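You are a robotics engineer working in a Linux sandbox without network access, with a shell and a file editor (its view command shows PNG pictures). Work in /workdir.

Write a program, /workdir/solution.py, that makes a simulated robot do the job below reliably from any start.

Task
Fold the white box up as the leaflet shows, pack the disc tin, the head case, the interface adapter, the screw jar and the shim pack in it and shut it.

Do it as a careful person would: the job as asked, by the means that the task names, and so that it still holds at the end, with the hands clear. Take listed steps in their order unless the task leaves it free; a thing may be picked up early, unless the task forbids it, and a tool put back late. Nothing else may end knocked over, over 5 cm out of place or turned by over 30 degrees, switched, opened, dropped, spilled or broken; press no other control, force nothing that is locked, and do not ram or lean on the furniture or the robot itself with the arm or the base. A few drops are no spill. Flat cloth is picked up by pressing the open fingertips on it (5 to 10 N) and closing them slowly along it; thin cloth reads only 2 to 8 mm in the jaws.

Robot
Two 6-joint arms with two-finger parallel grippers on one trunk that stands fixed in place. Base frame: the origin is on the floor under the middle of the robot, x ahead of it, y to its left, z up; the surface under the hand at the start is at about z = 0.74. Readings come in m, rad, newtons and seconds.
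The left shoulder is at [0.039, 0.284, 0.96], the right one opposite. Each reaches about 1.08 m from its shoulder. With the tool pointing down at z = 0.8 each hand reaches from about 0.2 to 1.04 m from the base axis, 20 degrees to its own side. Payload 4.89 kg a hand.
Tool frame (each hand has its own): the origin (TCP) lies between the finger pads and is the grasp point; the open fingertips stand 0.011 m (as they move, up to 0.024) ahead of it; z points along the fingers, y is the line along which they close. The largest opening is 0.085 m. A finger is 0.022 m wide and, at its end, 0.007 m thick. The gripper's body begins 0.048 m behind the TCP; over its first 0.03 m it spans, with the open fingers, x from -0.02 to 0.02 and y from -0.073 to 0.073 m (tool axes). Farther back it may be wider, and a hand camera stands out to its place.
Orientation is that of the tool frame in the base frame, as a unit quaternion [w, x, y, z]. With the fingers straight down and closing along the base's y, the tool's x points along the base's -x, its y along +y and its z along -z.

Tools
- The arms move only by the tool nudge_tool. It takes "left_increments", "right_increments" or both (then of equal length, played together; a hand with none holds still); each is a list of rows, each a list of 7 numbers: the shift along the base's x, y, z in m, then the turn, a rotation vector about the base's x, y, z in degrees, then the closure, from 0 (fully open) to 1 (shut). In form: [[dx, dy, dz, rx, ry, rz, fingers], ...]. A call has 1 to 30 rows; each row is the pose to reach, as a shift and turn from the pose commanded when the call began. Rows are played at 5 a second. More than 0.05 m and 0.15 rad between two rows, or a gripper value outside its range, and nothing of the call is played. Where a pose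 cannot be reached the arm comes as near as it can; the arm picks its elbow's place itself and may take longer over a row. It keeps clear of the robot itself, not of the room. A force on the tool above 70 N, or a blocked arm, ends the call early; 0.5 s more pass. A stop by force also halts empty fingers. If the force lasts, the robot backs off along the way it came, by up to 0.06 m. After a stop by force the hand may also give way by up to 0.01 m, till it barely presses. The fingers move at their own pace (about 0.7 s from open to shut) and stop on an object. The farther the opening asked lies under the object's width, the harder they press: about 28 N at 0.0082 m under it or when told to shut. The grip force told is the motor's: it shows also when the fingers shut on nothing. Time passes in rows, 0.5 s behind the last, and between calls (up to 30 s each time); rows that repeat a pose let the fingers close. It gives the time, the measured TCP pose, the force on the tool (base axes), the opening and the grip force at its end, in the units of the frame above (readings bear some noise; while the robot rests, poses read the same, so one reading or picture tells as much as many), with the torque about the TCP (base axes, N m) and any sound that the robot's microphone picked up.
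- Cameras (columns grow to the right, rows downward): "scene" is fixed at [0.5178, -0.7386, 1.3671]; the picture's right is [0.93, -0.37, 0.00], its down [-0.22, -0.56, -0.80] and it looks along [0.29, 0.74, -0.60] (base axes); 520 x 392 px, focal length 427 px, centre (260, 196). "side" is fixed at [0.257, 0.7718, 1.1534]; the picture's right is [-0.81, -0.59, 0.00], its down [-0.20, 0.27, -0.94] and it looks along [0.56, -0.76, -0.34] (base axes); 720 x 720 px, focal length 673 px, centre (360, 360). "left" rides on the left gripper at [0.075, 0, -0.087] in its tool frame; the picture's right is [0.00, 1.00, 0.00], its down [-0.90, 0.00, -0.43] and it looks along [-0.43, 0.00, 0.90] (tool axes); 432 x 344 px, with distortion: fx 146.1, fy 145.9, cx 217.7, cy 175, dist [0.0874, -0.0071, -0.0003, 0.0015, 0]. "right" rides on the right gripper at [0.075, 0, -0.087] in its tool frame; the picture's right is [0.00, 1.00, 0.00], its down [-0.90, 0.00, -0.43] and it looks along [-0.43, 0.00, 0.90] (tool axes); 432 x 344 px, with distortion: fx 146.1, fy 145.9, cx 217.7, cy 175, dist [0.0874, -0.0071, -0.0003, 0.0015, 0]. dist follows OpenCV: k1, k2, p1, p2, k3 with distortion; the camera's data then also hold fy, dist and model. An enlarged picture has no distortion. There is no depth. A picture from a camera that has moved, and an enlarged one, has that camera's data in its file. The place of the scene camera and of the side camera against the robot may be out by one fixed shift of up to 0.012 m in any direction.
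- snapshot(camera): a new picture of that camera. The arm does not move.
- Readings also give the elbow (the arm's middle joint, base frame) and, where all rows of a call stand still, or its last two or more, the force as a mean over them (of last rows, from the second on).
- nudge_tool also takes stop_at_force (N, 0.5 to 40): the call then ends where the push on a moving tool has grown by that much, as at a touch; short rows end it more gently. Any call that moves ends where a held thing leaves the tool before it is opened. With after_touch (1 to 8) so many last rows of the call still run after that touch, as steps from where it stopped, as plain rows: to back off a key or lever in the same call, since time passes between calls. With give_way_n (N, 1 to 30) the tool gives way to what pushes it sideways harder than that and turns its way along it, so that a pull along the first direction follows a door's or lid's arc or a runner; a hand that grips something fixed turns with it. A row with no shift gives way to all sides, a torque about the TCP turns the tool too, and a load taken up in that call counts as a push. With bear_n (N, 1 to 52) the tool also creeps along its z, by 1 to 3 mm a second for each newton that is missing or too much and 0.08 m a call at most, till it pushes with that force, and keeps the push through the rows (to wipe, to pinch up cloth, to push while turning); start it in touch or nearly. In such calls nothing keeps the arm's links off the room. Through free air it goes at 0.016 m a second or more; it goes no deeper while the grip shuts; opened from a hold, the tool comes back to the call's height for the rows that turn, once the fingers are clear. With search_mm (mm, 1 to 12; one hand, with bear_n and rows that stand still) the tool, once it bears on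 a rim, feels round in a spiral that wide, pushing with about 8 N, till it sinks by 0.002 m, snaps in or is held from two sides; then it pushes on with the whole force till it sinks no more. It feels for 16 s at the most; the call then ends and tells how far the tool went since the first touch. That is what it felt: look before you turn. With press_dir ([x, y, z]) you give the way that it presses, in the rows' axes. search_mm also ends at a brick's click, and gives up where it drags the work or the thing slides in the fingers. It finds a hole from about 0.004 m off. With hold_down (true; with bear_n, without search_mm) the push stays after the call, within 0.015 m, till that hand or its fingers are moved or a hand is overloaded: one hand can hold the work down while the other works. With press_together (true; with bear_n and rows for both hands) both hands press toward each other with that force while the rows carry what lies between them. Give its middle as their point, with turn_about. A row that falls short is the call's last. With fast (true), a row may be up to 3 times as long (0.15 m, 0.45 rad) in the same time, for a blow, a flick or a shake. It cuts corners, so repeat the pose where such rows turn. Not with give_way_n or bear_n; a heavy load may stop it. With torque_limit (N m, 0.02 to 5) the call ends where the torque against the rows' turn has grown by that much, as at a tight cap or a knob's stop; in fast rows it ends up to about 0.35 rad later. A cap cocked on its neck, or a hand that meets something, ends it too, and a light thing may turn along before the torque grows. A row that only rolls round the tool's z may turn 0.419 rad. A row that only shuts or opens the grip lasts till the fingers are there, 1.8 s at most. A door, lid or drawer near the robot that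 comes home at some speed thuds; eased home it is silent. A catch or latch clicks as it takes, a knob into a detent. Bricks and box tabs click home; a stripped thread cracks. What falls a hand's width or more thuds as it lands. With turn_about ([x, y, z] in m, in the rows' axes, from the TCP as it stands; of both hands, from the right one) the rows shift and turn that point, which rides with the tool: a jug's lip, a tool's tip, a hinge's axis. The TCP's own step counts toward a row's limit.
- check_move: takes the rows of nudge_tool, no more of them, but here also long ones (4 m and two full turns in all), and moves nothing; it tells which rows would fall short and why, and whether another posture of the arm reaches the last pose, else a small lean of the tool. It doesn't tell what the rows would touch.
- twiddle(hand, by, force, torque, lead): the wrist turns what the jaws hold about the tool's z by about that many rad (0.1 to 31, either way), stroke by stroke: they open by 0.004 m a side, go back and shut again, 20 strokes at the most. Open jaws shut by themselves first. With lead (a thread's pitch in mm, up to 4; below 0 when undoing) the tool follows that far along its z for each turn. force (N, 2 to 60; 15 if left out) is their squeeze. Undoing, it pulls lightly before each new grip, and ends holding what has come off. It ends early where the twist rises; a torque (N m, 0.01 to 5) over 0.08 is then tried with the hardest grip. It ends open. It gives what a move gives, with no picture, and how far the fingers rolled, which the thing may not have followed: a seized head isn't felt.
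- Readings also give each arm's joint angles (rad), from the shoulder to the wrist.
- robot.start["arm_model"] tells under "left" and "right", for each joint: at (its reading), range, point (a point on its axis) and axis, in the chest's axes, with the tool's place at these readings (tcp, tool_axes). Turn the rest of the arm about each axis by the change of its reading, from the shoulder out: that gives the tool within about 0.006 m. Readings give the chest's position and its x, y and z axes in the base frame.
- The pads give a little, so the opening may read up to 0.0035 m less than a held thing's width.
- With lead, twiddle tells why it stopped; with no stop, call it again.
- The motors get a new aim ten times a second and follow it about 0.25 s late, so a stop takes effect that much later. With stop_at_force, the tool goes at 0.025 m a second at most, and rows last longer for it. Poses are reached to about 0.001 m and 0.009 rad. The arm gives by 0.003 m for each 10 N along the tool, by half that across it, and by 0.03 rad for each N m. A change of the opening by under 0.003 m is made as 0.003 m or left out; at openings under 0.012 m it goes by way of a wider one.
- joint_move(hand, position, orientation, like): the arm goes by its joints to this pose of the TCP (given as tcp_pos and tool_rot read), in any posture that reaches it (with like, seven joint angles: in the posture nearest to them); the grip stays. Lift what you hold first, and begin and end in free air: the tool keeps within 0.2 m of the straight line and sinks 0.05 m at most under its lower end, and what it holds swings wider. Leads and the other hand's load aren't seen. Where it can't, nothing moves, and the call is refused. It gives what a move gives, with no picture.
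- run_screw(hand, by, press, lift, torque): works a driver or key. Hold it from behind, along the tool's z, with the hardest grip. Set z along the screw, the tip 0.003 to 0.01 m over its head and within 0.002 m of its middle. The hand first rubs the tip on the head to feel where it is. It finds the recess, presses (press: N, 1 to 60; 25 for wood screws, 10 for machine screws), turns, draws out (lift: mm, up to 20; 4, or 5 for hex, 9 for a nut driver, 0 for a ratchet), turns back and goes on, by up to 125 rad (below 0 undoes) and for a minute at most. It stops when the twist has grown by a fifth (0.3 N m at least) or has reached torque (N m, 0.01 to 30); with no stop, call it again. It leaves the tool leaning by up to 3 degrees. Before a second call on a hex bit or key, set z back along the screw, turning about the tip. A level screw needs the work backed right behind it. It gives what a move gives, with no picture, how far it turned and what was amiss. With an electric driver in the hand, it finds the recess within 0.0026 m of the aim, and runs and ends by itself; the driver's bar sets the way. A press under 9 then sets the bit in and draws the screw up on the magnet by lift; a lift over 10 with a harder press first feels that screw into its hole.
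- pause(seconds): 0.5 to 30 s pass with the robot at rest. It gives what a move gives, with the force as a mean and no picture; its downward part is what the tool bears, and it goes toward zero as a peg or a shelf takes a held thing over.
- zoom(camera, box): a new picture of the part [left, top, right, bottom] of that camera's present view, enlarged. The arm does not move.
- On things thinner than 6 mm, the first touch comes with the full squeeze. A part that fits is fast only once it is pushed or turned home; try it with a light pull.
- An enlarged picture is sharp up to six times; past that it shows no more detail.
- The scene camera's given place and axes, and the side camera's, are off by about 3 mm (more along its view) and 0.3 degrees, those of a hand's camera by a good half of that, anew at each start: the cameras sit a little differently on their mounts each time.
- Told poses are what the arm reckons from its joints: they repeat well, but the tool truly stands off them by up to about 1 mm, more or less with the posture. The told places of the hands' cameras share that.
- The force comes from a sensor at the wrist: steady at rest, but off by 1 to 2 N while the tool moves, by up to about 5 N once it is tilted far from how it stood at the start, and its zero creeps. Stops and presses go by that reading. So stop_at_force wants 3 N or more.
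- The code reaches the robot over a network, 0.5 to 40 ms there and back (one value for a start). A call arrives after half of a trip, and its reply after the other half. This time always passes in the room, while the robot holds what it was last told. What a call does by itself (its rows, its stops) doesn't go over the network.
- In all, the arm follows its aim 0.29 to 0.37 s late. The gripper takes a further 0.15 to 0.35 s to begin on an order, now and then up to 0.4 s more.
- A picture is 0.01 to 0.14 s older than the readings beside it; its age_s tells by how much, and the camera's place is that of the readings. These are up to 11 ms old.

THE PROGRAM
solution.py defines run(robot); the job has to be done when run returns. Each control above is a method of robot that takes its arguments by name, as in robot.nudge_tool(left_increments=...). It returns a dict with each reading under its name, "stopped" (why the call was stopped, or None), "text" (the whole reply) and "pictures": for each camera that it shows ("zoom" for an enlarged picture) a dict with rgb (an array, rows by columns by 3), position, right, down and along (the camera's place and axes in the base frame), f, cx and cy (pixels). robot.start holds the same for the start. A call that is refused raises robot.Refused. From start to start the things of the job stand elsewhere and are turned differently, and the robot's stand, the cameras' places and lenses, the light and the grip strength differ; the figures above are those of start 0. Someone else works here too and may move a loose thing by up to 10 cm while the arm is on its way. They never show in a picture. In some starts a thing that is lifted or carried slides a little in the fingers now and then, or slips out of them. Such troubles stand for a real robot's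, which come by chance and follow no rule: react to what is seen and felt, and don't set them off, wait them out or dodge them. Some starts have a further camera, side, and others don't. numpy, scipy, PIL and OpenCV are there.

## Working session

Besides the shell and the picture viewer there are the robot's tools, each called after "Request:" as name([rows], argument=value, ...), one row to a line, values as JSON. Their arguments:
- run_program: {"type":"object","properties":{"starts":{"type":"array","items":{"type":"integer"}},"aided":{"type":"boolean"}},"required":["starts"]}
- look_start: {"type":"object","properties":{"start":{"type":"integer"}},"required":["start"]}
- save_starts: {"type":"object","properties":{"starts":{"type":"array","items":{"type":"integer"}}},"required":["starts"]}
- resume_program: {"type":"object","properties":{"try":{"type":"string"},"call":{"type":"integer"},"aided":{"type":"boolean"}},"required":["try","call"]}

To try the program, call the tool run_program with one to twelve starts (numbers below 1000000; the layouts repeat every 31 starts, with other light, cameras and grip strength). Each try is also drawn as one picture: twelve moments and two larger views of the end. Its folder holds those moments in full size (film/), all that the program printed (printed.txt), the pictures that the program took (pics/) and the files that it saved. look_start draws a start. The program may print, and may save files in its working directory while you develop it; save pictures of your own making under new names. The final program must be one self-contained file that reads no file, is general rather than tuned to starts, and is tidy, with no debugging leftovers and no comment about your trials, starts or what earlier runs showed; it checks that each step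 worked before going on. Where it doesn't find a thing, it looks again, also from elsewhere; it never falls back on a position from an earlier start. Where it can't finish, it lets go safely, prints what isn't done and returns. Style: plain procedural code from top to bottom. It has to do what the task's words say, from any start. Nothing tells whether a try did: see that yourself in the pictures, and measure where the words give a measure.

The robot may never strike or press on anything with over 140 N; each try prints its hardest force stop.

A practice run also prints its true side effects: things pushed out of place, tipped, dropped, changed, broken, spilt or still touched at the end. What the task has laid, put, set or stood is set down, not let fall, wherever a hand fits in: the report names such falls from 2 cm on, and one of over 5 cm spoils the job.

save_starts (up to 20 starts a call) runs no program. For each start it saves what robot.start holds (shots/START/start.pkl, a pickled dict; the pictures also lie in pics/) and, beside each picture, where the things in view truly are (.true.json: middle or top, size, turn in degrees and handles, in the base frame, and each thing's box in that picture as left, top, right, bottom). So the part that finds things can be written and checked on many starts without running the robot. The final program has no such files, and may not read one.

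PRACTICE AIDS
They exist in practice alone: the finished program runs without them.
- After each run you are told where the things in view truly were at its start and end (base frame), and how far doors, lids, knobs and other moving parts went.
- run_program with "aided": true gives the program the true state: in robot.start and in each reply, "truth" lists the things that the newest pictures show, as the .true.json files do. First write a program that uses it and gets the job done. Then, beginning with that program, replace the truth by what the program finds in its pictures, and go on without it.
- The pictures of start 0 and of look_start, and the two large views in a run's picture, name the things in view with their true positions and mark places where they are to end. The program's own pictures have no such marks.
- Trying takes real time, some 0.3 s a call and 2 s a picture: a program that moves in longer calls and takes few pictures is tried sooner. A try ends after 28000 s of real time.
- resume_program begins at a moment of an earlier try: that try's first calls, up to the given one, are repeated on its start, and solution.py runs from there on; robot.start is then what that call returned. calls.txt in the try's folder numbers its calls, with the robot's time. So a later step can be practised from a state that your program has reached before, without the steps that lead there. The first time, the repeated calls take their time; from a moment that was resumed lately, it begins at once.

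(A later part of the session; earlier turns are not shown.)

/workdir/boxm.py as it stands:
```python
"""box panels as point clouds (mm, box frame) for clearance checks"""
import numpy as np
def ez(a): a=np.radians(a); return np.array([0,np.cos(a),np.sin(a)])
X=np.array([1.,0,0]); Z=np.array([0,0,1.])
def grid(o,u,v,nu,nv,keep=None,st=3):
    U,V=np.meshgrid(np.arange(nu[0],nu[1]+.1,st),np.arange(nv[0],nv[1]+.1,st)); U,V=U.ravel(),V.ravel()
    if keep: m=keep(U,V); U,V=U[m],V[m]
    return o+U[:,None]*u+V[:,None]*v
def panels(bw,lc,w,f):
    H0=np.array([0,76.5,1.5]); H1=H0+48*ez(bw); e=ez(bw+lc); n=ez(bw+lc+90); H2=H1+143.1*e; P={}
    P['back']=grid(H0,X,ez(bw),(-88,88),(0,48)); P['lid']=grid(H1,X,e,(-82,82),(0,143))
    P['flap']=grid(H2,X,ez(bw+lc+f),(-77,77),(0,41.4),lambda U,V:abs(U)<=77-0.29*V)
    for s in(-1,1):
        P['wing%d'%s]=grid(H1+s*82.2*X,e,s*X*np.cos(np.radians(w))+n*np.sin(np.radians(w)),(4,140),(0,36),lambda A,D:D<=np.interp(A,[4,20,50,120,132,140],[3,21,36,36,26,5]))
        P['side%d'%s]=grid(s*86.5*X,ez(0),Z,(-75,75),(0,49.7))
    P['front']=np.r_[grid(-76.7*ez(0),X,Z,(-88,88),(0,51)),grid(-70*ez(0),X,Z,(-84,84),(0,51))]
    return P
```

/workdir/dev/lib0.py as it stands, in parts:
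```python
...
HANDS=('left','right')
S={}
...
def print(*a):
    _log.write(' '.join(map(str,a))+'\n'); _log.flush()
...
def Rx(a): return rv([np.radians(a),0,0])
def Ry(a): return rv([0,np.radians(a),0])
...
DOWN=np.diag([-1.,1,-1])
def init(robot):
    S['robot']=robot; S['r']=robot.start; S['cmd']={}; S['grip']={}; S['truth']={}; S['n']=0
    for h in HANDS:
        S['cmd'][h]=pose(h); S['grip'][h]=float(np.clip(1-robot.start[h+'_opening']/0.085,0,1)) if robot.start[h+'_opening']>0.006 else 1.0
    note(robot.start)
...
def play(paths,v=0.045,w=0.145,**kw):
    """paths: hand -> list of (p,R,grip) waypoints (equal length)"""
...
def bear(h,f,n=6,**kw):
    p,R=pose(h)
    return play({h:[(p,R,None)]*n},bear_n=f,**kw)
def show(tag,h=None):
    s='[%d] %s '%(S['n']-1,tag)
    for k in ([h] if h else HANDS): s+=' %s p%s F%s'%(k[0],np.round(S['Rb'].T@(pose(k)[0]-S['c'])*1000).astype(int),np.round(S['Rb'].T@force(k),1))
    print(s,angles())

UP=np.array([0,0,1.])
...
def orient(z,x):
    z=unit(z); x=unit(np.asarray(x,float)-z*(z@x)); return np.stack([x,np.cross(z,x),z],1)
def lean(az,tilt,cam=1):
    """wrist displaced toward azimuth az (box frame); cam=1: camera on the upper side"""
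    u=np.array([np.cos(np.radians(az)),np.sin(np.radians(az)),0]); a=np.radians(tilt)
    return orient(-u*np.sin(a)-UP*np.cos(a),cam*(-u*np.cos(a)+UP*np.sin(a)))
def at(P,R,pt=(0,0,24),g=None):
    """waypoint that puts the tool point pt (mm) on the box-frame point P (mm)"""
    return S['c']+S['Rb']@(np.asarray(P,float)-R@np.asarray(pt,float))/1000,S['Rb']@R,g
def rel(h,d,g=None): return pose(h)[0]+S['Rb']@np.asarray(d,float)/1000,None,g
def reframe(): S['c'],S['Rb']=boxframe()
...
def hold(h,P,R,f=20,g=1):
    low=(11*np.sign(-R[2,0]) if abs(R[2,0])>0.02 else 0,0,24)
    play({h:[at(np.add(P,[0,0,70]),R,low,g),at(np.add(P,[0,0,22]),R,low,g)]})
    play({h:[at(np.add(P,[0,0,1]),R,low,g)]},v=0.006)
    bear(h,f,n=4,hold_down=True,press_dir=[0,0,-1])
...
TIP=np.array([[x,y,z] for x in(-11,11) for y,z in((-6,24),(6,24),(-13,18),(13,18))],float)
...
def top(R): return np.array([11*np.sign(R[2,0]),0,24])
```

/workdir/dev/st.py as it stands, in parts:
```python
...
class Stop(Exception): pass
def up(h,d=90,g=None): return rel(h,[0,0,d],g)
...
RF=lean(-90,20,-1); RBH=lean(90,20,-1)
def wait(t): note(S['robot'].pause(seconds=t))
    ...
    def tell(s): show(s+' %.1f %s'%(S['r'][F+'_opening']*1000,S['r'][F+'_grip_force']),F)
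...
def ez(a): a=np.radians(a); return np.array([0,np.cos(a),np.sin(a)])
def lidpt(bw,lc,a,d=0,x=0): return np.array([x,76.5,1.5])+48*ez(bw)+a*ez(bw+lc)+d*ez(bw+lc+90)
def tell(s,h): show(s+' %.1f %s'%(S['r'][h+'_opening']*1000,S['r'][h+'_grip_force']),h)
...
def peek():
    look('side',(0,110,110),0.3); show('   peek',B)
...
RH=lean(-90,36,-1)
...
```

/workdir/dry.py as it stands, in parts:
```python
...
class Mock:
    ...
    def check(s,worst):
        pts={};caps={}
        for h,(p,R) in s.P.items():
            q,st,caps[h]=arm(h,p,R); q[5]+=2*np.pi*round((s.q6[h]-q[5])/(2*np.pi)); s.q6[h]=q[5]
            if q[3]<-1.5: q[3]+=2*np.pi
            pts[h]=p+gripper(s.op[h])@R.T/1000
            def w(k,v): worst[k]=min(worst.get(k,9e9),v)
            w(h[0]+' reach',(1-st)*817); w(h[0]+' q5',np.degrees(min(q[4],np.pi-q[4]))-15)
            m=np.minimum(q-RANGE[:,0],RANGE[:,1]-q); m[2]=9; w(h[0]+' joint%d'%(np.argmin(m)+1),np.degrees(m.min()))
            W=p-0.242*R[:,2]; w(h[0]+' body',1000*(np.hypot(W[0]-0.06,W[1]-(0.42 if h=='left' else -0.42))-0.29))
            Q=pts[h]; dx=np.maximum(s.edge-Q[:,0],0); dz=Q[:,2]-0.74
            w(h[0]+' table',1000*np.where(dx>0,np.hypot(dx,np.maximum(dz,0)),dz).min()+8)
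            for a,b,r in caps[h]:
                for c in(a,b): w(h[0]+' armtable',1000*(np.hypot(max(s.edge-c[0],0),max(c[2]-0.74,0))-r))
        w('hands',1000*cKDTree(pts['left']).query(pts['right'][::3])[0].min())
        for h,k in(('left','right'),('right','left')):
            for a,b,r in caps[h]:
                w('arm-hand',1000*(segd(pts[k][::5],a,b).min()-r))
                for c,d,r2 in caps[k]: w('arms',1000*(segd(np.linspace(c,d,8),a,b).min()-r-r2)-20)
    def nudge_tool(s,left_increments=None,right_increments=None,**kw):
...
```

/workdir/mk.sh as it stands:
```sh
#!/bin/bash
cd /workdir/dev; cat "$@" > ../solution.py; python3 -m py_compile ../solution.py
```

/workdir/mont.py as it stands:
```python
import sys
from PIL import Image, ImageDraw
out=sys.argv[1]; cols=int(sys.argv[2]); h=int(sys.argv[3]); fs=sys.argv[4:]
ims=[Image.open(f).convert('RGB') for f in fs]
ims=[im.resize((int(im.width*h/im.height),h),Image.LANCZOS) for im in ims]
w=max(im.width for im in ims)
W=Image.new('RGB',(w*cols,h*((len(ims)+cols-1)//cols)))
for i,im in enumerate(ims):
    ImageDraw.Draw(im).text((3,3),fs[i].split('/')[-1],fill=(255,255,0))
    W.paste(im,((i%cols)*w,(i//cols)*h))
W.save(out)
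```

Request:
resume_program(try="029_start1", call=101, aided=true)

```text
start 1: the program ran to its end; ended at 313 s after 34 calls; force stops 0; side effects: none; picture: runs/033_start1/film.png
truly, at the start (base frame, m): white box middle [0.762, -0.059, 0.741], turned -4.0 degrees; disc tin middle [0.851, 0.344, 0.748], turned -104.0 degrees; white box inside top [0.762, -0.057, 0.743], turned -4.0 degrees; head case middle [0.949, 0.269, 0.749], turned 97.0 degrees; interface adapter middle [0.648, -0.348, 0.748], turned -95.0 degrees; screw jar middle [0.916, -0.324, 0.75], turned 75.0 degrees; shim pack middle [0.614, -0.242, 0.748], turned 46.0 degrees; white box inner wall middle [0.752, -0.214, 0.741], turned to 0.0 degrees (shut 90.0, open 0.0); white box wall top middle [0.754, -0.187, 0.741], turned to -0.0 degrees (shut 90.0, open 0.0); white box front wall middle [0.755, -0.16, 0.741], turned to -0.0 degrees (shut 90.0, open 0.0); white box left front ear middle [0.645, -0.154, 0.741], turned to -0.0 degrees (shut 90.0, open 0.0); white box right front ear middle [0.866, -0.169, 0.741], turned to -0.0 degrees (shut 90.0, open 0.0); white box left lid wing middle [0.676, 0.146, 0.741], turned to 0.0 degrees (shut 90.0, open 0.0); white box left back ear middle [0.659, 0.048, 0.741], turned to 0.0 degrees (shut 90.0, open 0.0); white box left side middle [0.652, -0.052, 0.741], turned to 0.0 degrees (shut 90.0, open 0.0); white box lid middle [0.775, 0.137, 0.741], turned to 0.0 degrees (shut 90.0, open 0.0)
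truly, at the end (base frame, m): white box middle [0.643, -0.015, 0.741], turned -1.0 degrees; disc tin middle [0.851, 0.344, 0.748], turned -104.0 degrees; white box inside top [0.643, -0.013, 0.743], turned -1.0 degrees; head case middle [0.949, 0.269, 0.749], turned 97.0 degrees; interface adapter middle [0.648, -0.348, 0.748], turned -95.0 degrees; screw jar middle [0.916, -0.324, 0.75], turned 75.0 degrees; shim pack middle [0.614, -0.242, 0.748], turned 46.0 degrees; white box left lid wing middle [0.544, 0.079, 0.852], turned to -1.3 degrees (shut 90.0, open 0.0); white box lid middle [0.644, 0.078, 0.849], turned to 49.4 degrees (shut 90.0, open 0.0); white box wall top middle [0.642, -0.089, 0.79], turned to 81.6 degrees (shut 90.0, open 0.0); white box lid flap middle [0.644, 0.047, 0.912], turned to 101.8 degrees (shut 90.0, open 0.0); white box front wall middle [0.642, -0.092, 0.766], turned to 89.5 degrees (shut 90.0, open 0.0); white box inner wall middle [0.642, -0.085, 0.767], turned to 97.4 degrees (shut 90.0, open 0.0); white box back wall middle [0.644, 0.077, 0.76], turned to 51.3 degrees (shut 90.0, open 0.0); white box left back ear middle [0.584, 0.056, 0.766], turned to 96.6 degrees (shut 90.0, open 0.0); white box right lid wing middle [0.745, 0.077, 0.852], turned to -1.3 degrees (shut 90.0, open 0.0)
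truly, parts that move: white box inner wall turns from 90 (shut) to 0 (open) degrees: 0 at the start, 0 to 97.6 on the way, 97.4 at the end; white box wall top turns from 90 (shut) to 0 (open) degrees: -0 at the start, -0 to 81.6 on the way, 81.6 at the end; white box front wall turns from 90 (shut) to 0 (open) degrees: -0 at the start, -0 to 89.5 on the way, 89.5 at the end; white box left front ear turns from 90 (shut) to 0 (open) degrees: -0 at the start, -0 to -0 on the way, -0 at the end; white box right front ear turns from 90 (shut) to 0 (open) degrees: -0 at the start, -0 to -0 on the way, -0 at the end; white box left lid wing turns from 90 (shut) to 0 (open) degrees: 0 at the start, -7.4 to 1.6 on the way, -1.3 at the end; white box left back ear turns from 90 (shut) to 0 (open) degrees: 0 at the start, 0 to 96.7 on the way, 96.6 at the end; white box left side turns from 90 (shut) to 0 (open) degrees: 0 at the start, 0 to 88.8 on the way, 88.7 at the end
```

```bash
cd /workdir; R=$(ls -d runs/* | tail -1); cat $R/log.txt; python3 mont.py m.png 4 300 $R/pics/*zoom.png
```

```text
[5] under  l p[-108  251  -18] F[-0.7 -2.4  2.1] ([0.64, -0.012, 0.741], 1.0, 0) 
[6] plate up  l p[-92 120 176] F[-1.3 -1.8  2.5] ([0.64, -0.012, 0.741], 1.0, 0) BaWa 78
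[8]    peek  l p[-92 120 176] F[-1.3 -1.8  2.5] ([0.64, -0.012, 0.741], 1.0, 0) BaWa 78
[9] rest  l p[-155  282   42] F[-0.6 -2.8  2.2] ([0.64, -0.012, 0.741], 1.0, 0) BaWa 28
[10]    peek  l p[-155  282   42] F[-0.6 -2.8  2.2] ([0.64, -0.012, 0.741], 1.0, 0) BaWa 28
[11] over flap  l p[ -1 269 140] F[-0.4 -1.2  2.7] ([0.64, -0.012, 0.741], 1.0, 0) BaWa 28
[13] grip 3.3 18.8  l p[  0 268 141] F[-3.9 -1.6  2. ] ([0.64, -0.012, 0.741], 1.0, 0) BaWa 36
[14] flap 3.3 19.1  l p[  1 254  47] F[1.6 3.2 1. ] ([0.641, -0.012, 0.741], 1.0, 0) BaWa 36?, LiFl 108
[16] opened 64.8 1.6  l p[  0 227  33] F[0.4 3.2 1.1] ([0.641, -0.012, 0.741], 1.0, 0) BaWa 36?, LiFl 106
[19] pressed 64.8 1.7  l p[  0 203  25] F[0.2 0.4 5.4] ([0.641, -0.012, 0.741], 1.0, 0) LiFl 172
[21] rest  l p[  0 230 142] F[ 0.5 -0.5  0.4] ([0.641, -0.012, 0.741], 1.0, 0) BaWa 4, LiFl 102
[23] under  l p[-108  251  -19] F[-1.1 -2.9  1.3] ([0.641, -0.012, 0.741], 1.0, 0) BaWa 4?, LiFl 102
[25] lid up  l p[  1  37 177] F[-0.7 -0.9  3.1] ([0.641, -0.012, 0.741], 1.0, 0) BaWa 91, Li 28, LiFl 102
[26]    peek  l p[  1  37 177] F[-0.7 -0.9  3.1] ([0.641, -0.012, 0.741], 1.0, 0) BaWa 91, Li 28, LiFl 102
[27] F off  l p[  1  37 177] F[-1.1 -1.4  2.7] ([0.641, -0.012, 0.742], 1.0, 0) BaWa 91, Li 28, LiFl 102
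[28] entering  l p[  0 -32 110] F[-0.5  0.5  1.1] ([0.643, -0.015, 0.741], -1.0, 0) BaWa 91?, Li 72, LiFl 102
[29]    peek  l p[  0 -32 110] F[-0.5  0.5  1.1] ([0.643, -0.015, 0.741], -1.0, 0) BaWa 91?, Li 72, LiFl 102
[31] lid down  l p[  0 -37  87] F[0.4 1.8 4.8] ([0.643, -0.015, 0.741], -1.0, 0) BaWa 91?, LeLiWi -7, Li 84, LiFl 102, RiLiWi -7
[32]    peek  l p[  0 -37  87] F[0.4 1.8 4.8] ([0.643, -0.015, 0.741], -1.0, 0) BaWa 91?, LeLiWi -7, Li 84, LiFl 102, RiLiWi -7
[33] rest  l p[-50 206 160] F[-0.5 -2.2  2.5] ([0.643, -0.015, 0.741], -1.0, 0) BaWa 51, Li 49, LiFl 102
[34]    peek  l p[-50 206 160] F[-0.5 -2.2  2.5] ([0.643, -0.015, 0.741], -1.0, 0) BaWa 51, Li 49, LiFl 102
```

View /workdir/m.png

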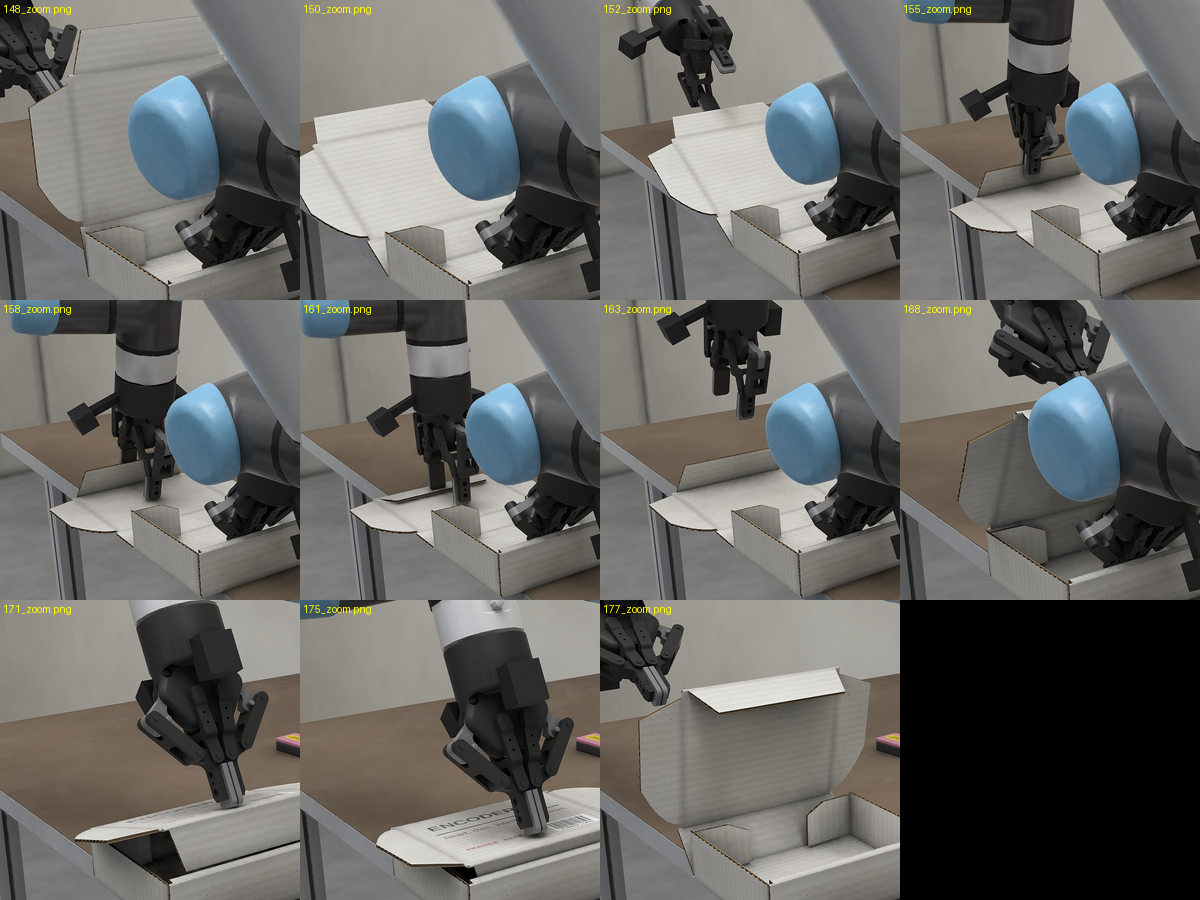

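```bash
cd /workdir
cat >> dev/st.py <<'E'
def wing(s,bw=51,lc=49,to=84):
    def way(w,g=None,up=0):
        D=s*X*np.cos(np.radians(w))+ez(bw+lc+90)*np.sin(np.radians(w))
        return at(lidpt(bw,lc,98+up,0,s*82.2)+31*D,orient(-ez(bw+lc),-s*D),g=g)
    play({B:[way(0,0.3,80),way(0)]}); show('over wing',B)
    play({B:[way(0,0.9)]*3+[way(w) for w in np.linspace(0,to,11)]}); wait(3); tell('wing',B); peek()
    play({B:[way(w) for w in np.linspace(to,48,5)]+[way(48,0.75)]*2+[way(48,None,80)]}); show('rest',B)
def shut():
    RS={F:lean(180,25,-1),B:lean(0,25,1)}; sg={F:-1,B:1}
    def way(h,T,w,back=0,out=0,up=0):
        bw=min(90,51+0.68*(T-100)); a=np.radians(w)
        P=lidpt(bw,T-bw,114,21*np.sin(a)-1.5*np.cos(a)-back,sg[h]*(82.2+21*np.cos(a)+1.5*np.sin(a)+out))
        return at(P+up*UP,RS[h],top(RS[h]),1)
    def both(L,**kw): return play({h:[way(h,*a) for a in L] for h in HANDS},**kw)
    play({F:[up(F,60),at([-150,-60,250],lean(-135,20,-1),g=1)]})
    both([(100,48,35,45,90),(100,48,35,45),(100,48,35)]); show('behind'); peek()
    both([(100,48),(106,48),(112,48),(116,48)],v=0.012); show('cradle'); peek()
    both([(116,w) for w in range(54,103,6)],v=0.012); show('pinch'); peek()
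    for Ts in((120,124,128,132),(136,140,144),(148,152,156,159)):
        both([(T,102) for T in Ts],v=0.012); show('lid %d'%Ts[-1]); peek()
    both([(159,102,0,12),(159,102,0,25,80)],v=0.012); show('released'); peek()
    R=lean(90,15,-1)
    play({F:[at([-150,-150,200],RF)],B:[at([20,0,170],R)]})
    play({B:[at(lidpt(90,lc,122,-3),R) for lc in range(60,91,3)]},v=0.008); show('pressed',B); peek()
    bear(B,15,press_dir=[0,0,-1]); show('borne',B)
    play({B:[up(B,100)]}); show('off',B); wait(20); peek()
E
cat > dev/e23.py <<'E'
def run(robot):
    init(robot); S['cams']={}; S['hide']=('front','inner','top'); reframe()
    hold(F,[0,-14,3],RH,25)
    play({B:[at([-60,170,270],DOWN,g=0.3)]})
    wing(-1); wing(1); shut()
E
./mk.sh lib0.py st.py e23.py; python3 dry.py 0.643 -0.015 -1;  python3 dry.py 0.632 0.04 1
```

```text
call 17 rows 10 {'l reach': -49}
call 19 rows 8 {'l reach': -4}
call 21 rows 9 {'l reach': -3}
call 23 rows 4 {'l reach': 0}
call 25 rows 3 {'l reach': -5}
call 27 rows 4 {'l reach': -8}
call 29 rows 8 {'l reach': -46}
call 31 rows 12 {'l reach': -28}
calls 37 time 78
call 17 rows 10 {'l reach': -16}
call 29 rows 8 {'l reach': -8}
calls 37 time 78
```

```bash
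cd /workdir; sed -i 's/B:lean(0,25,1)}/B:slant(45,25)}/; s/both(\[(100,48,35,45,90),(100,48,35,45),(100,48,35)\])/both([(100,48,40,25,70),(100,48,40,25),(100,48,35)])/; s/(159,102,0,25,80)/(159,102,0,15,60)/' dev/st.py
sed -i "s/play({F:\[at(\[-150,-150,200\],RF)\],B:\[at(\[20,0,170\],R)\]})/play({F:[at([-150,-150,200],RF)],B:[at([20,0,150],R)]})/" dev/st.py
./mk.sh lib0.py st.py e23.py; python3 dry.py 0.643 -0.015 -1;  python3 dry.py 0.632 0.04 1
```

```text
calls 37 time 78
calls 37 time 78
```

Request:
resume_program(try="033_start1", call=134, aided=true)

```text
start 1: the program ran to its end; ended at 399 s after 39 calls; force stops 0; side effects: none; picture: runs/034_start1/film.png
truly, at the start (base frame, m): white box middle [0.762, -0.059, 0.741], turned -4.0 degrees; disc tin middle [0.851, 0.344, 0.748], turned -104.0 degrees; white box inside top [0.762, -0.057, 0.743], turned -4.0 degrees; head case middle [0.949, 0.269, 0.749], turned 97.0 degrees; interface adapter middle [0.648, -0.348, 0.748], turned -95.0 degrees; screw jar middle [0.916, -0.324, 0.75], turned 75.0 degrees; shim pack middle [0.614, -0.242, 0.748], turned 46.0 degrees; white box inner wall middle [0.752, -0.214, 0.741], turned to 0.0 degrees (shut 90.0, open 0.0); white box wall top middle [0.754, -0.187, 0.741], turned to -0.0 degrees (shut 90.0, open 0.0); white box front wall middle [0.755, -0.16, 0.741], turned to -0.0 degrees (shut 90.0, open 0.0); white box left front ear middle [0.645, -0.154, 0.741], turned to -0.0 degrees (shut 90.0, open 0.0); white box right front ear middle [0.866, -0.169, 0.741], turned to -0.0 degrees (shut 90.0, open 0.0); white box left lid wing middle [0.676, 0.146, 0.741], turned to 0.0 degrees (shut 90.0, open 0.0); white box left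 back ear middle [0.659, 0.048, 0.741], turned to 0.0 degrees (shut 90.0, open 0.0); white box left side middle [0.652, -0.052, 0.741], turned to 0.0 degrees (shut 90.0, open 0.0); white box lid middle [0.775, 0.137, 0.741], turned to 0.0 degrees (shut 90.0, open 0.0)
truly, at the end (base frame, m): white box middle [0.647, -0.029, 0.741], turned -1.0 degrees; disc tin middle [0.851, 0.344, 0.748], turned -104.0 degrees; white box inside top [0.647, -0.027, 0.743], turned -1.0 degrees; head case middle [0.949, 0.269, 0.749], turned 97.0 degrees; interface adapter middle [0.648, -0.348, 0.748], turned -95.0 degrees; screw jar middle [0.916, -0.324, 0.75], turned 75.0 degrees; shim pack middle [0.614, -0.242, 0.748], turned 46.0 degrees; white box lid flap middle [0.648, 0.029, 0.909], turned to 102.6 degrees (shut 90.0, open 0.0); white box wall top middle [0.646, -0.103, 0.79], turned to 81.8 degrees (shut 90.0, open 0.0); white box lid middle [0.649, 0.062, 0.848], turned to 53.5 degrees (shut 90.0, open 0.0); white box inner wall middle [0.646, -0.099, 0.767], turned to 97.3 degrees (shut 90.0, open 0.0); white box front wall middle [0.646, -0.106, 0.766], turned to 89.5 degrees (shut 90.0, open 0.0); white box left lid wing middle [0.548, 0.061, 0.85], turned to 7.3 degrees (shut 90.0, open 0.0); white box left side middle [0.56, -0.028, 0.766], turned to 88.7 degrees (shut 90.0, open 0.0); white box right side middle [0.734, -0.03, 0.766], turned to 88.7 degrees (shut 90.0, open 0.0); white box right lid wing middle [0.749, 0.059, 0.85], turned to 4.6 degrees (shut 90.0, open 0.0)
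truly, parts that move: white box inner wall turns from 90 (shut) to 0 (open) degrees: 0 at the start, 0 to 97.6 on the way, 97.3 at the end; white box wall top turns from 90 (shut) to 0 (open) degrees: -0 at the start, -0 to 81.8 on the way, 81.8 at the end; white box front wall turns from 90 (shut) to 0 (open) degrees: -0 at the start, -0 to 89.5 on the way, 89.5 at the end; white box left front ear turns from 90 (shut) to 0 (open) degrees: -0 at the start, -0 to -0 on the way, -0 at the end; white box right front ear turns from 90 (shut) to 0 (open) degrees: -0 at the start, -0 to -0 on the way, -0 at the end; white box left lid wing turns from 90 (shut) to 0 (open) degrees: 0 at the start, -9.6 to 71.1 on the way, 7.3 at the end; white box left back ear turns from 90 (shut) to 0 (open) degrees: 0 at the start, 0 to 96.7 on the way, 96.4 at the end; white box left side turns from 90 (shut) to 0 (open) degrees: 0 at the start, 0 to 88.8 on the way, 88.7 at the end
```

```bash
cd /workdir; R=$(ls -d runs/* | tail -1); grep -v peek $R/log.txt; tail -1 $R/log.txt; python3 mont.py m.png 4 300 $R/pics/*zoom.png
```

```text
[5] over wing  l p[-113   86  160] F[ 0.2 -0.3  0.6] ([0.644, -0.015, 0.741], -1.0, 0) BaWa 51, LeBaEa 97, LeSi 89, Li 49?, LiFl 102?, RiBaEa 96, RiSi 89
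  # 6 ['stopped in row 24 (left hand): the held thing left the tool; the commanded pose is now the measured one']
[8] wing 8.5 0.0  l p[-87  55 153] F[-10.2   1.6   1.8] ([0.646, -0.014, 0.741], -2.0, 0) BaWa 51?, LeBaEa 97?, LeLiWi 71, LeSi 89, Li 47, LiFl 120, RiBaEa 96, RiSi 89
[11] rest  l p[-101   49  235] F[ 0.6 -0.1 -0.2] ([0.646, -0.015, 0.741], -2.0, 0) BaWa 51, LeBaEa 97, LeLiWi 71?, LeSi 89, Li 47?, LiFl 102, RiBaEa 96, RiSi 89
[12] over wing  l p[114  86 159] F[ 0.4 -0.9  0.6] ([0.646, -0.015, 0.741], -2.0, 0) BaWa 51, LeBaEa 97, LeLiWi 71?, LeSi 89, Li 47?, LiFl 102?, RiBaEa 96, RiSi 89
[14] wing 9.2 0.8  l p[ 88  57 154] F[12.2  2.5  3.1] ([0.643, -0.014, 0.742], -1.0, 1) BaWa 51?, LeBaEa 97?, LeLiWi 71?, LeSi 89, Li 49, LiFl 122, RiBaEa 96, RiLiWi 70, RiSi 89
  # 16 ['stopped in row 7 (left hand): the held thing left the tool; the commanded pose is now the measured one']
[17] rest  l p[102  49 233] F[ 0.  -0.4  0.7] ([0.643, -0.014, 0.741], -1.0, 0) BaWa 52, LeBaEa 97, LeLiWi 71?, LeSi 89, Li 49?, LiFl 102, RiBaEa 96, RiLiWi 55?, RiSi 89
  # 19 ['left hand out of reach, approached as far as the arm can: row 9 (row 9: the arm would meet the other arm; short by 0.01 m and 0.0 rad)', 'right hand out of reach, approached as far as the arm can: row 9 (row 9: the arm would meet the other arm; sho
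[19] behind  l p[140 119 219] F[ 0.4 -0.8  1.7] r p[-142  111  241] F[ 0.3  0.6 -0.1] ([0.643, -0.014, 0.741], -1.0, 0) BaWa 52, LeBaEa 97, LeLiWi 39, LeSi 89, Li 48, LiFl 102, RiBaEa 96, RiLiWi 38, RiSi 89
[21] cradle  l p[115  44 159] F[ 0.  -0.4  1.7] r p[-118   37  157] F[ 0.6  0.7 -0.2] ([0.643, -0.016, 0.741], -1.0, 0) BaWa 63, LeBaEa 97, LeLiWi 39, LeSi 89, Li 57, LiFl 102, RiBaEa 96, RiLiWi 38, RiSi 89
[23] pinch  l p[ 97  38 155] F[ 0.  -0.5  1.9] r p[-99  31 154] F[-0.   0.5  0.1] ([0.646, -0.018, 0.741], -2.0, 0) BaWa 66, LeBaEa 96, LeLiWi 39, LeSi 89, Li 61, LiFl 102, RiBaEa 96, RiLiWi 38, RiSi 89
[25] lid 132  l p[ 96   6 137] F[-0.1  0.1  2. ] r p[-99  -1 135] F[ 0.5  0.1 -0.6] ([0.646, -0.018, 0.741], -2.0, 0) BaWa 66?, LeBaEa 96, LeLiWi 39, LeSi 89, Li 66, LiFl 102, RiBaEa 96, RiLiWi 38, RiSi 89
[27] lid 144  l p[ 98 -13 117] F[ 0.4 -0.5  2.6] r p[-100  -21  116] F[-0.5  2.1  0.3] ([0.646, -0.022, 0.742], -2.0, 0) BaWa 66?, LeBaEa 96, LeLiWi 26, LeSi 89, Li 77, LiFl 102, RiBaEa 96, RiLiWi 26, RiSi 89
[29] lid 159  l p[ 96 -30  90] F[-1.1  1.5  5.1] r p[-98 -36  91] F[1.5 5.  7.3] ([0.647, -0.029, 0.741], -1.0, 0) BaWa 66?, LeBaEa 96, LeLiWi -10, LeSi 88, Li 95, LiFl 102, RiBaEa 96, RiLiWi -10, RiSi 88
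[31] released  l p[112 -31 148] F[-0.4 -0.6  1.3] r p[-115  -39  144] F[ 1.1  0.6 -0.4] ([0.647, -0.029, 0.741], -1.0, 0) BaWa 66?, LeBaEa 96, LeLiWi 7, LeSi 89, Li 52, LiFl 102, RiBaEa 96, RiLiWi 5, RiSi 89
[34] pressed  l p[  0 -39  76] F[-0.6 -0.5  1.3] ([0.647, -0.029, 0.741], -1.0, 0) BaWa 50?, LeBaEa 96, LeLiWi 7?, LeSi 89, Li 60, LiFl 102, RiBaEa 96, RiLiWi 5?, RiSi 89
[36] borne  l p[  1 -40  57] F[-0.4 -0.8  2.7] ([0.647, -0.029, 0.741], -1.0, 0) BaWa 50?, LeBaEa 96, LeLiWi 7?, LeSi 89, Li 81, LiFl 106, RiBaEa 96, RiLiWi 5?, RiSi 89
[37] off  l p[  0 -39 156] F[-0.5 -0.3  0.1] ([0.647, -0.029, 0.741], -1.0, 0) BaWa 50?, LeBaEa 96?, LeLiWi 7, LeSi 89, Li 54, LiFl 103, RiBaEa 96?, RiLiWi 5, RiSi 89
[39]    peek  l p[  0 -39 156] F[-0.7 -0.1  0.2] ([0.647, -0.029, 0.741], -1.0, 0) BaWa 50?, LeBaEa 96?, LeLiWi 7, LeSi 89, Li 54, LiFl 103, RiBaEa 96?, RiLiWi 5, RiSi 89
```

View /workdir/m.png

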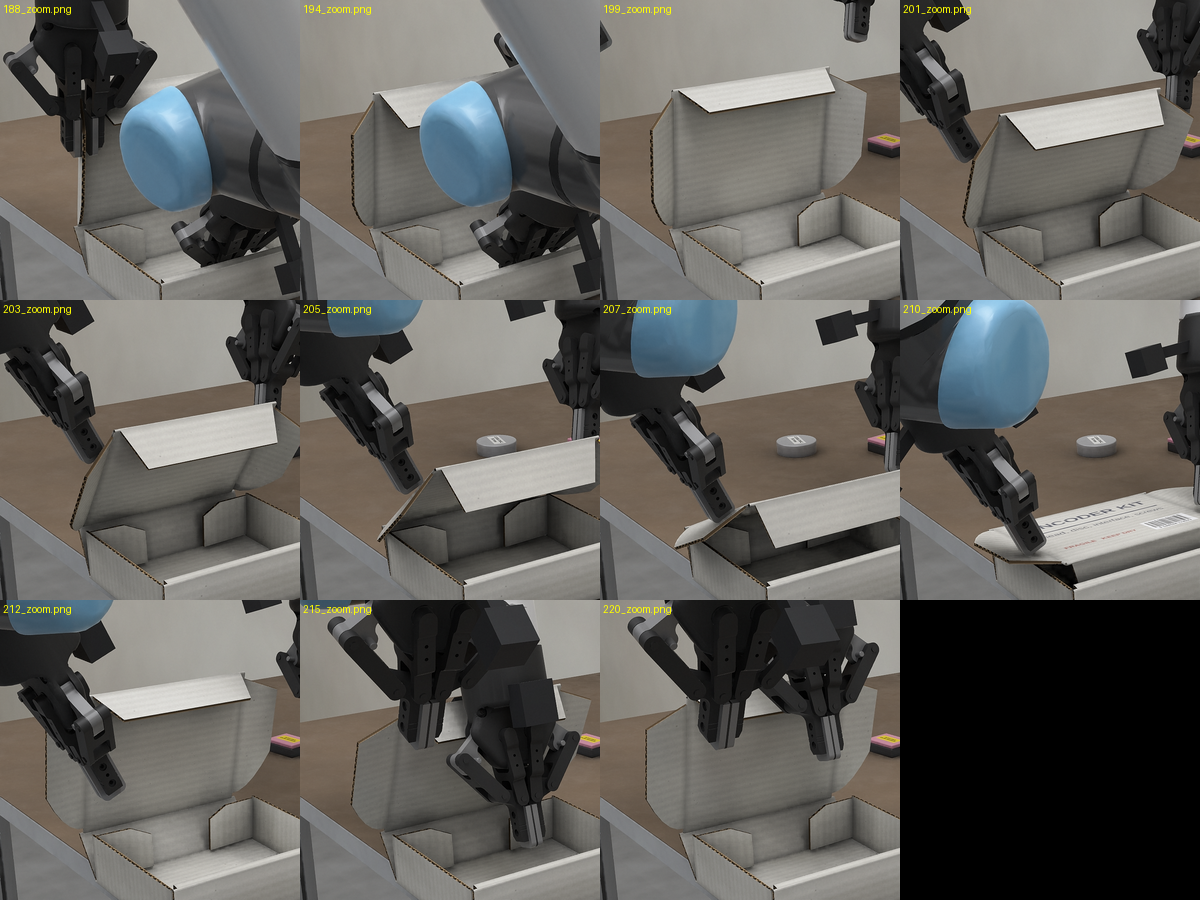

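```bash
cd /workdir
cat >> dev/st.py <<'E'
def shut():
    sg={F:-1,B:1}
    def way(h,T,x,d,up=0):
        bw=min(90,51+0.72*(T-100)); R=Ry(sg[h]*np.interp(T,[100,130],[9,15]))@Rx(25 if h==F else -10)@DOWN
        return at(lidpt(bw,T-bw,90,d+sg[h]*np.interp(T,[100,130],[3,0]),sg[h]*x)+up*UP,R,top(R),1)
    def both(L,**kw): return play({h:[way(h,*a) for a in L] for h in HANDS},**kw)
    play({F:[up(F,60),at([-150,-60,200],lean(-135,20,-1),g=1)],B:[(None,None,1),at([135,70,200],DOWN)]})
    both([(100,130,23,60),(100,130,23),(100,116,23)]); show('beside'); peek()
    both([(100,110,24),(100,104,27),(100,98,30)],v=0.006); show('half'); peek()
    both([(100,92,32),(100,86,32),(100,81.5,32)],v=0.006); show('pinch'); peek()
    for Ts in((106,112,118,124,130),(134,138,142),(146,150,153)):
        both([(T,81.5,np.interp(T,[100,150],[32,28])) for T in Ts],v=0.012); show('lid %d'%Ts[-1]); peek()
    both([(153,95,28),(153,105,28,70)],v=0.012); show('released'); peek()
    R=lean(90,15,-1)
    play({F:[at([-150,-150,200],RF)],B:[at([20,0,170],R)]})
    play({B:[at(lidpt(90,lc,122,-3),R) for lc in range(54,91,3)]},v=0.008); show('pressed',B); peek()
    bear(B,15,press_dir=[0,0,-1]); show('borne',B)
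    play({B:[up(B,100)]}); show('off',B); wait(20); peek()
E
cat > dev/e24.py <<'E'
def run(robot):
    init(robot); S['cams']={}; S['hide']=('front','inner','top','side','ear'); reframe()
    shut()
E
./mk.sh lib0.py st.py e24.py; python3 dry.py 0.643 -0.015 -1;  python3 dry.py 0.632 0.04 1; sed -i "s/-r-r2)-20)/-r-r2)-20); worst.setdefault('_',99)/" dry.py
```

```text
calls 23 time 44
calls 23 time 44
```

Request:
resume_program(try="034_start1", call=151, aided=true)

```text
start 1: the program ran to its end; ended at 398 s after 23 calls; force stops 0; side effects: none; picture: runs/035_start1/film.png
truly, at the start (base frame, m): white box middle [0.762, -0.059, 0.741], turned -4.0 degrees; disc tin middle [0.851, 0.344, 0.748], turned -104.0 degrees; white box inside top [0.762, -0.057, 0.743], turned -4.0 degrees; head case middle [0.949, 0.269, 0.749], turned 97.0 degrees; interface adapter middle [0.648, -0.348, 0.748], turned -95.0 degrees; screw jar middle [0.916, -0.324, 0.75], turned 75.0 degrees; shim pack middle [0.614, -0.242, 0.748], turned 46.0 degrees; white box inner wall middle [0.752, -0.214, 0.741], turned to 0.0 degrees (shut 90.0, open 0.0); white box wall top middle [0.754, -0.187, 0.741], turned to -0.0 degrees (shut 90.0, open 0.0); white box front wall middle [0.755, -0.16, 0.741], turned to -0.0 degrees (shut 90.0, open 0.0); white box left front ear middle [0.645, -0.154, 0.741], turned to -0.0 degrees (shut 90.0, open 0.0); white box right front ear middle [0.866, -0.169, 0.741], turned to -0.0 degrees (shut 90.0, open 0.0); white box left lid wing middle [0.676, 0.146, 0.741], turned to 0.0 degrees (shut 90.0, open 0.0); white box left back ear middle [0.659, 0.048, 0.741], turned to 0.0 degrees (shut 90.0, open 0.0); white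 box left side middle [0.652, -0.052, 0.741], turned to 0.0 degrees (shut 90.0, open 0.0); white box lid middle [0.775, 0.137, 0.741], turned to 0.0 degrees (shut 90.0, open 0.0)
truly, at the end (base frame, m): white box middle [0.639, -0.016, 0.741], turned 4.0 degrees; disc tin middle [0.851, 0.344, 0.748], turned -104.0 degrees; white box inside top [0.639, -0.014, 0.743], turned 4.0 degrees; head case middle [0.949, 0.269, 0.749], turned 97.0 degrees; interface adapter middle [0.648, -0.348, 0.748], turned -95.0 degrees; screw jar middle [0.916, -0.324, 0.75], turned 75.0 degrees; shim pack middle [0.614, -0.242, 0.748], turned 46.0 degrees; white box lid flap middle [0.639, -0.014, 0.888], turned to 102.3 degrees (shut 90.0, open 0.0); white box lid middle [0.636, 0.04, 0.844], turned to 59.7 degrees (shut 90.0, open 0.0); white box wall top middle [0.644, -0.09, 0.79], turned to 81.8 degrees (shut 90.0, open 0.0); white box right lid wing middle [0.721, 0.029, 0.836], turned to 83.0 degrees (shut 90.0, open 0.0); white box left lid wing middle [0.553, 0.018, 0.836], turned to 82.9 degrees (shut 90.0, open 0.0); white box inner wall middle [0.644, -0.086, 0.767], turned to 97.3 degrees (shut 90.0, open 0.0); white box front wall middle [0.645, -0.093, 0.766], turned to 89.5 degrees (shut 90.0, open 0.0); white box right side middle [0.726, -0.01, 0.766], turned to 88.6 degrees (shut 90.0, open 0.0); white box left side middle [0.553, -0.022, 0.766], turned to 88.6 degrees (shut 90.0, open 0.0)
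truly, parts that move: white box inner wall turns from 90 (shut) to 0 (open) degrees: 0 at the start, 0 to 97.3 on the way, 97.3 at the end; white box wall top turns from 90 (shut) to 0 (open) degrees: -0 at the start, -0 to 81.8 on the way, 81.8 at the end; white box front wall turns from 90 (shut) to 0 (open) degrees: -0 at the start, -0 to 89.5 on the way, 89.5 at the end; white box left front ear turns from 90 (shut) to 0 (open) degrees: -0 at the start, -0 to -0 on the way, -0 at the end; white box right front ear turns from 90 (shut) to 0 (open) degrees: -0 at the start, -0 to -0 on the way, -0 at the end; white box left lid wing turns from 90 (shut) to 0 (open) degrees: 0 at the start, -1.3 to 90.7 on the way, 82.9 at the end; white box left back ear turns from 90 (shut) to 0 (open) degrees: 0 at the start, 0 to 96.8 on the way, 96.8 at the end; white box left side turns from 90 (shut) to 0 (open) degrees: 0 at the start, 0 to 88.7 on the way, 88.6 at the end
```

```bash
cd /workdir; R=$(ls -d runs/* | tail -1); grep -v peek $R/log.txt; tail -1 $R/log.txt; python3 mont.py m.png 5 280 $R/pics/*zoom.png
```

```text
[2] beside  l p[130  70 144] F[ 0.4 -0.4  0.4] r p[-130   61  143] F[ 1.9 -0.7  0.6] ([0.643, -0.014, 0.741], -1.0, 0) BaWa 52, LeLiWi 39, Li 48, LiFl 102, RiLiWi 38
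[5] half  l p[113  62 144] F[3.5 0.4 0.5] r p[-112   54  142] F[-1.7 -0.3  0.9] ([0.644, -0.014, 0.742], -1.0, 0) BaWa 49, LeLiWi 68, Li 48, LiFl 102, RiLiWi 66
[7] pinch  l p[ 97  61 143] F[ 3.4 -0.1  0.7] r p[-96  53 143] F[-1.7 -1.   0.4] ([0.645, -0.014, 0.742], -1.0, 0) BaWa 48, LeLiWi 91, Li 48, LiFl 102, RiLiWi 94
[9] lid 130  l p[ 97  15 118] F[ 2.7 -0.3  1.1] r p[-98  -1 116] F[-1.5 -0.1  2.3] ([0.645, -0.018, 0.742], 2.0, 0) BaWa 65, LeLiWi 90, Li 59, LiFl 102, RiLiWi 95
[11] lid 142  l p[ 98   0 101] F[ 0.1 -0.4  1.3] r p[-97 -14 100] F[1.9 0.  1.2] ([0.643, -0.019, 0.741], 2.0, 0) BaWa 65?, LeLiWi 83, Li 59, LiFl 102, RiLiWi 83
[13] lid 153  l p[ 98 -11  86] F[0.5 0.1 1.5] r p[-97 -26  84] F[2.5 0.1 1.2] ([0.643, -0.019, 0.741], 2.0, 0) BaWa 65?, LeLiWi 83, Li 59, LiFl 102, RiLiWi 83
[15] released  l p[122 -12 155] F[ 0.2 -0.4  1. ] r p[-122  -26  153] F[2.1 0.  0.2] ([0.643, -0.019, 0.741], 2.0, 0) BaWa 65?, LeLiWi 83, Li 59, LiFl 102, RiLiWi 83
[18] pressed  l p[  0 -40  76] F[-0.2 -0.6  0.9] ([0.64, -0.016, 0.741], 4.0, 0) BaWa 65?, LeLiWi 83, Li 59, LiFl 119, RiLiWi 83
[20] borne  l p[  1 -39  70] F[ 0.6 -1.8 14.4] ([0.64, -0.016, 0.741], 4.0, 0) BaWa 65?, LeLiWi 83, Li 60, LiFl 120, RiLiWi 83
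[21] off  l p[  0 -39 164] F[-0.1 -0.2  0.4] ([0.639, -0.016, 0.741], 4.0, 0) BaWa 65?, LeLiWi 83, Li 60, LiFl 102, RiLiWi 83
[23]    peek  l p[  0 -39 164] F[-0.1 -0.1  0.6] ([0.639, -0.016, 0.741], 4.0, 0) BaWa 65?, LeLiWi 83, Li 60, LiFl 102, RiLiWi 83
```

View /workdir/m.png

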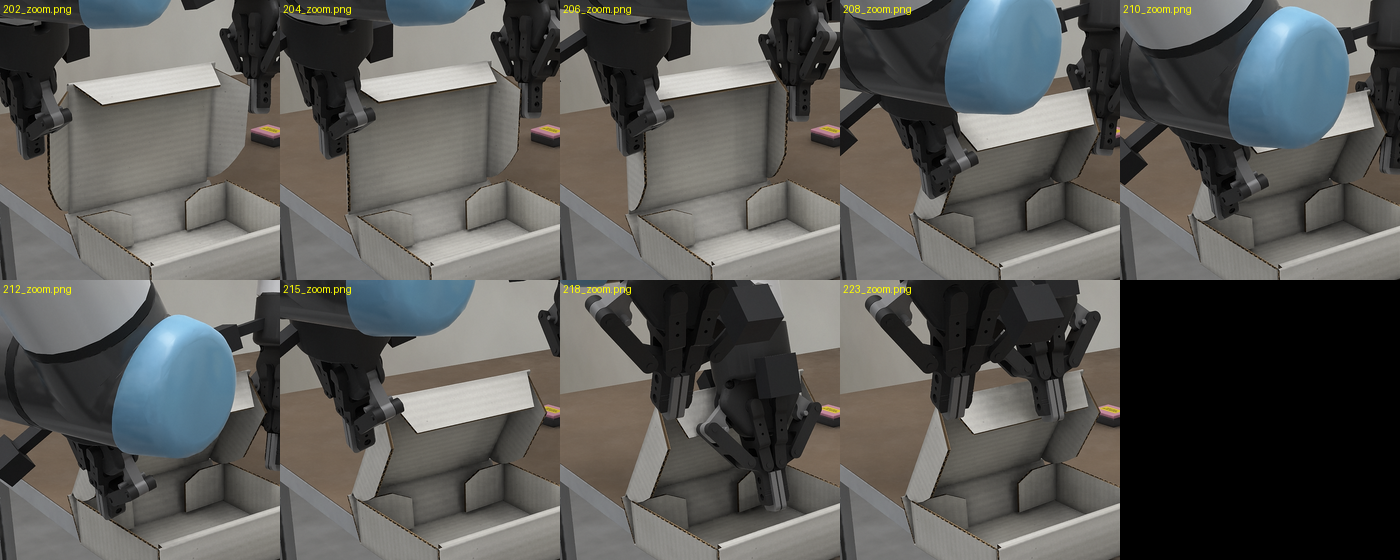

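```bash
cd /workdir
python3 - <<'E'
import numpy as np
from boxm import ez
A=np.r_[np.linspace(4,20,50),np.linspace(20,50,50)]; D=np.interp(A,[4,20,50],[3,21,36])
for bw in (55,60,65,70,75,80,84,87,90):
    H=np.array([0,76.5,1.5])+48*ez(bw)
    for T in np.arange(100,181,.5):
        P=H+A[:,None]*ez(T)+D[:,None]*ez(T+90)
        m=(P[:,1]>71.5)&(P[:,1]<74.5)
        if m.any() and P[m,2].min()<47.7: break
    print(bw,T,(H+55*ez(T)).round(1))
E
cat >> dev/st.py <<'E'
def press_lid():
    R=lean(-90,15,-1); T=(-11,0,11)
    def way(bw,T,a=55):
        R=lean(90,np.interp(T,[124,180],[40,10]),-1); P=lidpt(bw,T-bw,a,-1.5); n=ez(T+90)
        return at(P-n*(max(TIP@R.T@n)-24*R[:,2]@n),R,g=1)
    p=way(65,124)
    play({F:[at([-100,-110,130],R,g=0.2),at([0,-100,90],R,T),at([0,-96,25],R,T)],B:[at([100,130,170],DOWN,g=1),(p[0]+[0,0.04,0.04],p[1],1),(p[0]+[0,0.015,0.01],p[1],1)]})
    play({F:[at([0,-78.5,25],R,T)]},v=0.008); show('stop'); peek()
    for L in (((65,124),(70,127),(75,130)),((80,134),(85,139),(89,145)),((90,152),(90,158),(90,163)),((90,168),(90,172),(90,176))):
        play({B:[way(*a) for a in L]},v=0.005); show('push'); peek()
    R=lean(90,10,-1)
    play({B:[up(B,25),at(lidpt(90,74,125,-3),R)]}); show('lifted',B)
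    play({B:[at(lidpt(90,lc,125,-3),R) for lc in range(76,91,2)]},v=0.008); show('pressed',B); peek()
    bear(B,15,press_dir=[0,0,-1]); show('borne',B)
    play({B:[up(B,100)],F:[rel(F,[0,-40,60])]}); show('off',B); wait(30); peek(); wait(30); peek()
E
cat > dev/e25.py <<'E'
def run(robot):
    init(robot); S['cams']={}; S['hide']=('front','inner','top','side','ear'); reframe()
    press_lid()
E
./mk.sh lib0.py st.py e25.py; python3 dry.py 0.643 -0.019 2
```

```text
55 122.0 [ 0.  74.9 87.5]
60 124.0 [ 0.  69.7 88.7]
65 127.5 [ 0.  63.3 88.6]
70 131.5 [ 0.  56.5 87.8]
75 135.5 [ 0.  49.7 86.4]
80 141.0 [ 0.  42.1 83.4]
84 146.5 [ 0.  35.7 79.6]
87 153.0 [ 0.  30.  74.4]
90 164.5 [ 0.  23.5 64.2]
call 14 rows 8 {'hands': 3, 'arm-hand': 1, 'arms': 8}
call 16 rows 6 {'hands': 3, 'arm-hand': 1, 'arms': 8}
calls 21 time 79
```

```bash
cd /workdir; python3 - <<'E'
s=open('dev/st.py').read()
s=s.replace("R=lean(-90,15,-1); T=(-11,0,11)","R=lean(-90,32,-1); T=(11,0,11)").replace("R=lean(90,10,-1)\n    play({B:[up(B,25)","R=lean(90,22,-1)\n    play({B:[up(B,25)").replace("np.interp(T,[124,180],[40,10])","np.interp(T,[124,180],[40,22])")
s=s.replace("(((65,124),(70,127),(75,130)),((80,134),(85,139),(89,145)),((90,152),(90,158),(90,163)),((90,168),(90,172),(90,176)))","(((65,124),(70,128),(75,133)),((80,139),(84,145),(87,151)),((89,157),(90,163)),((90,168),(90,172),(90,176)))")
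open('dev/st.py','w').write(s)
E
./mk.sh lib0.py st.py e25.py; python3 dry.py 0.643 -0.019 2
```

```text
calls 21 time 79
```

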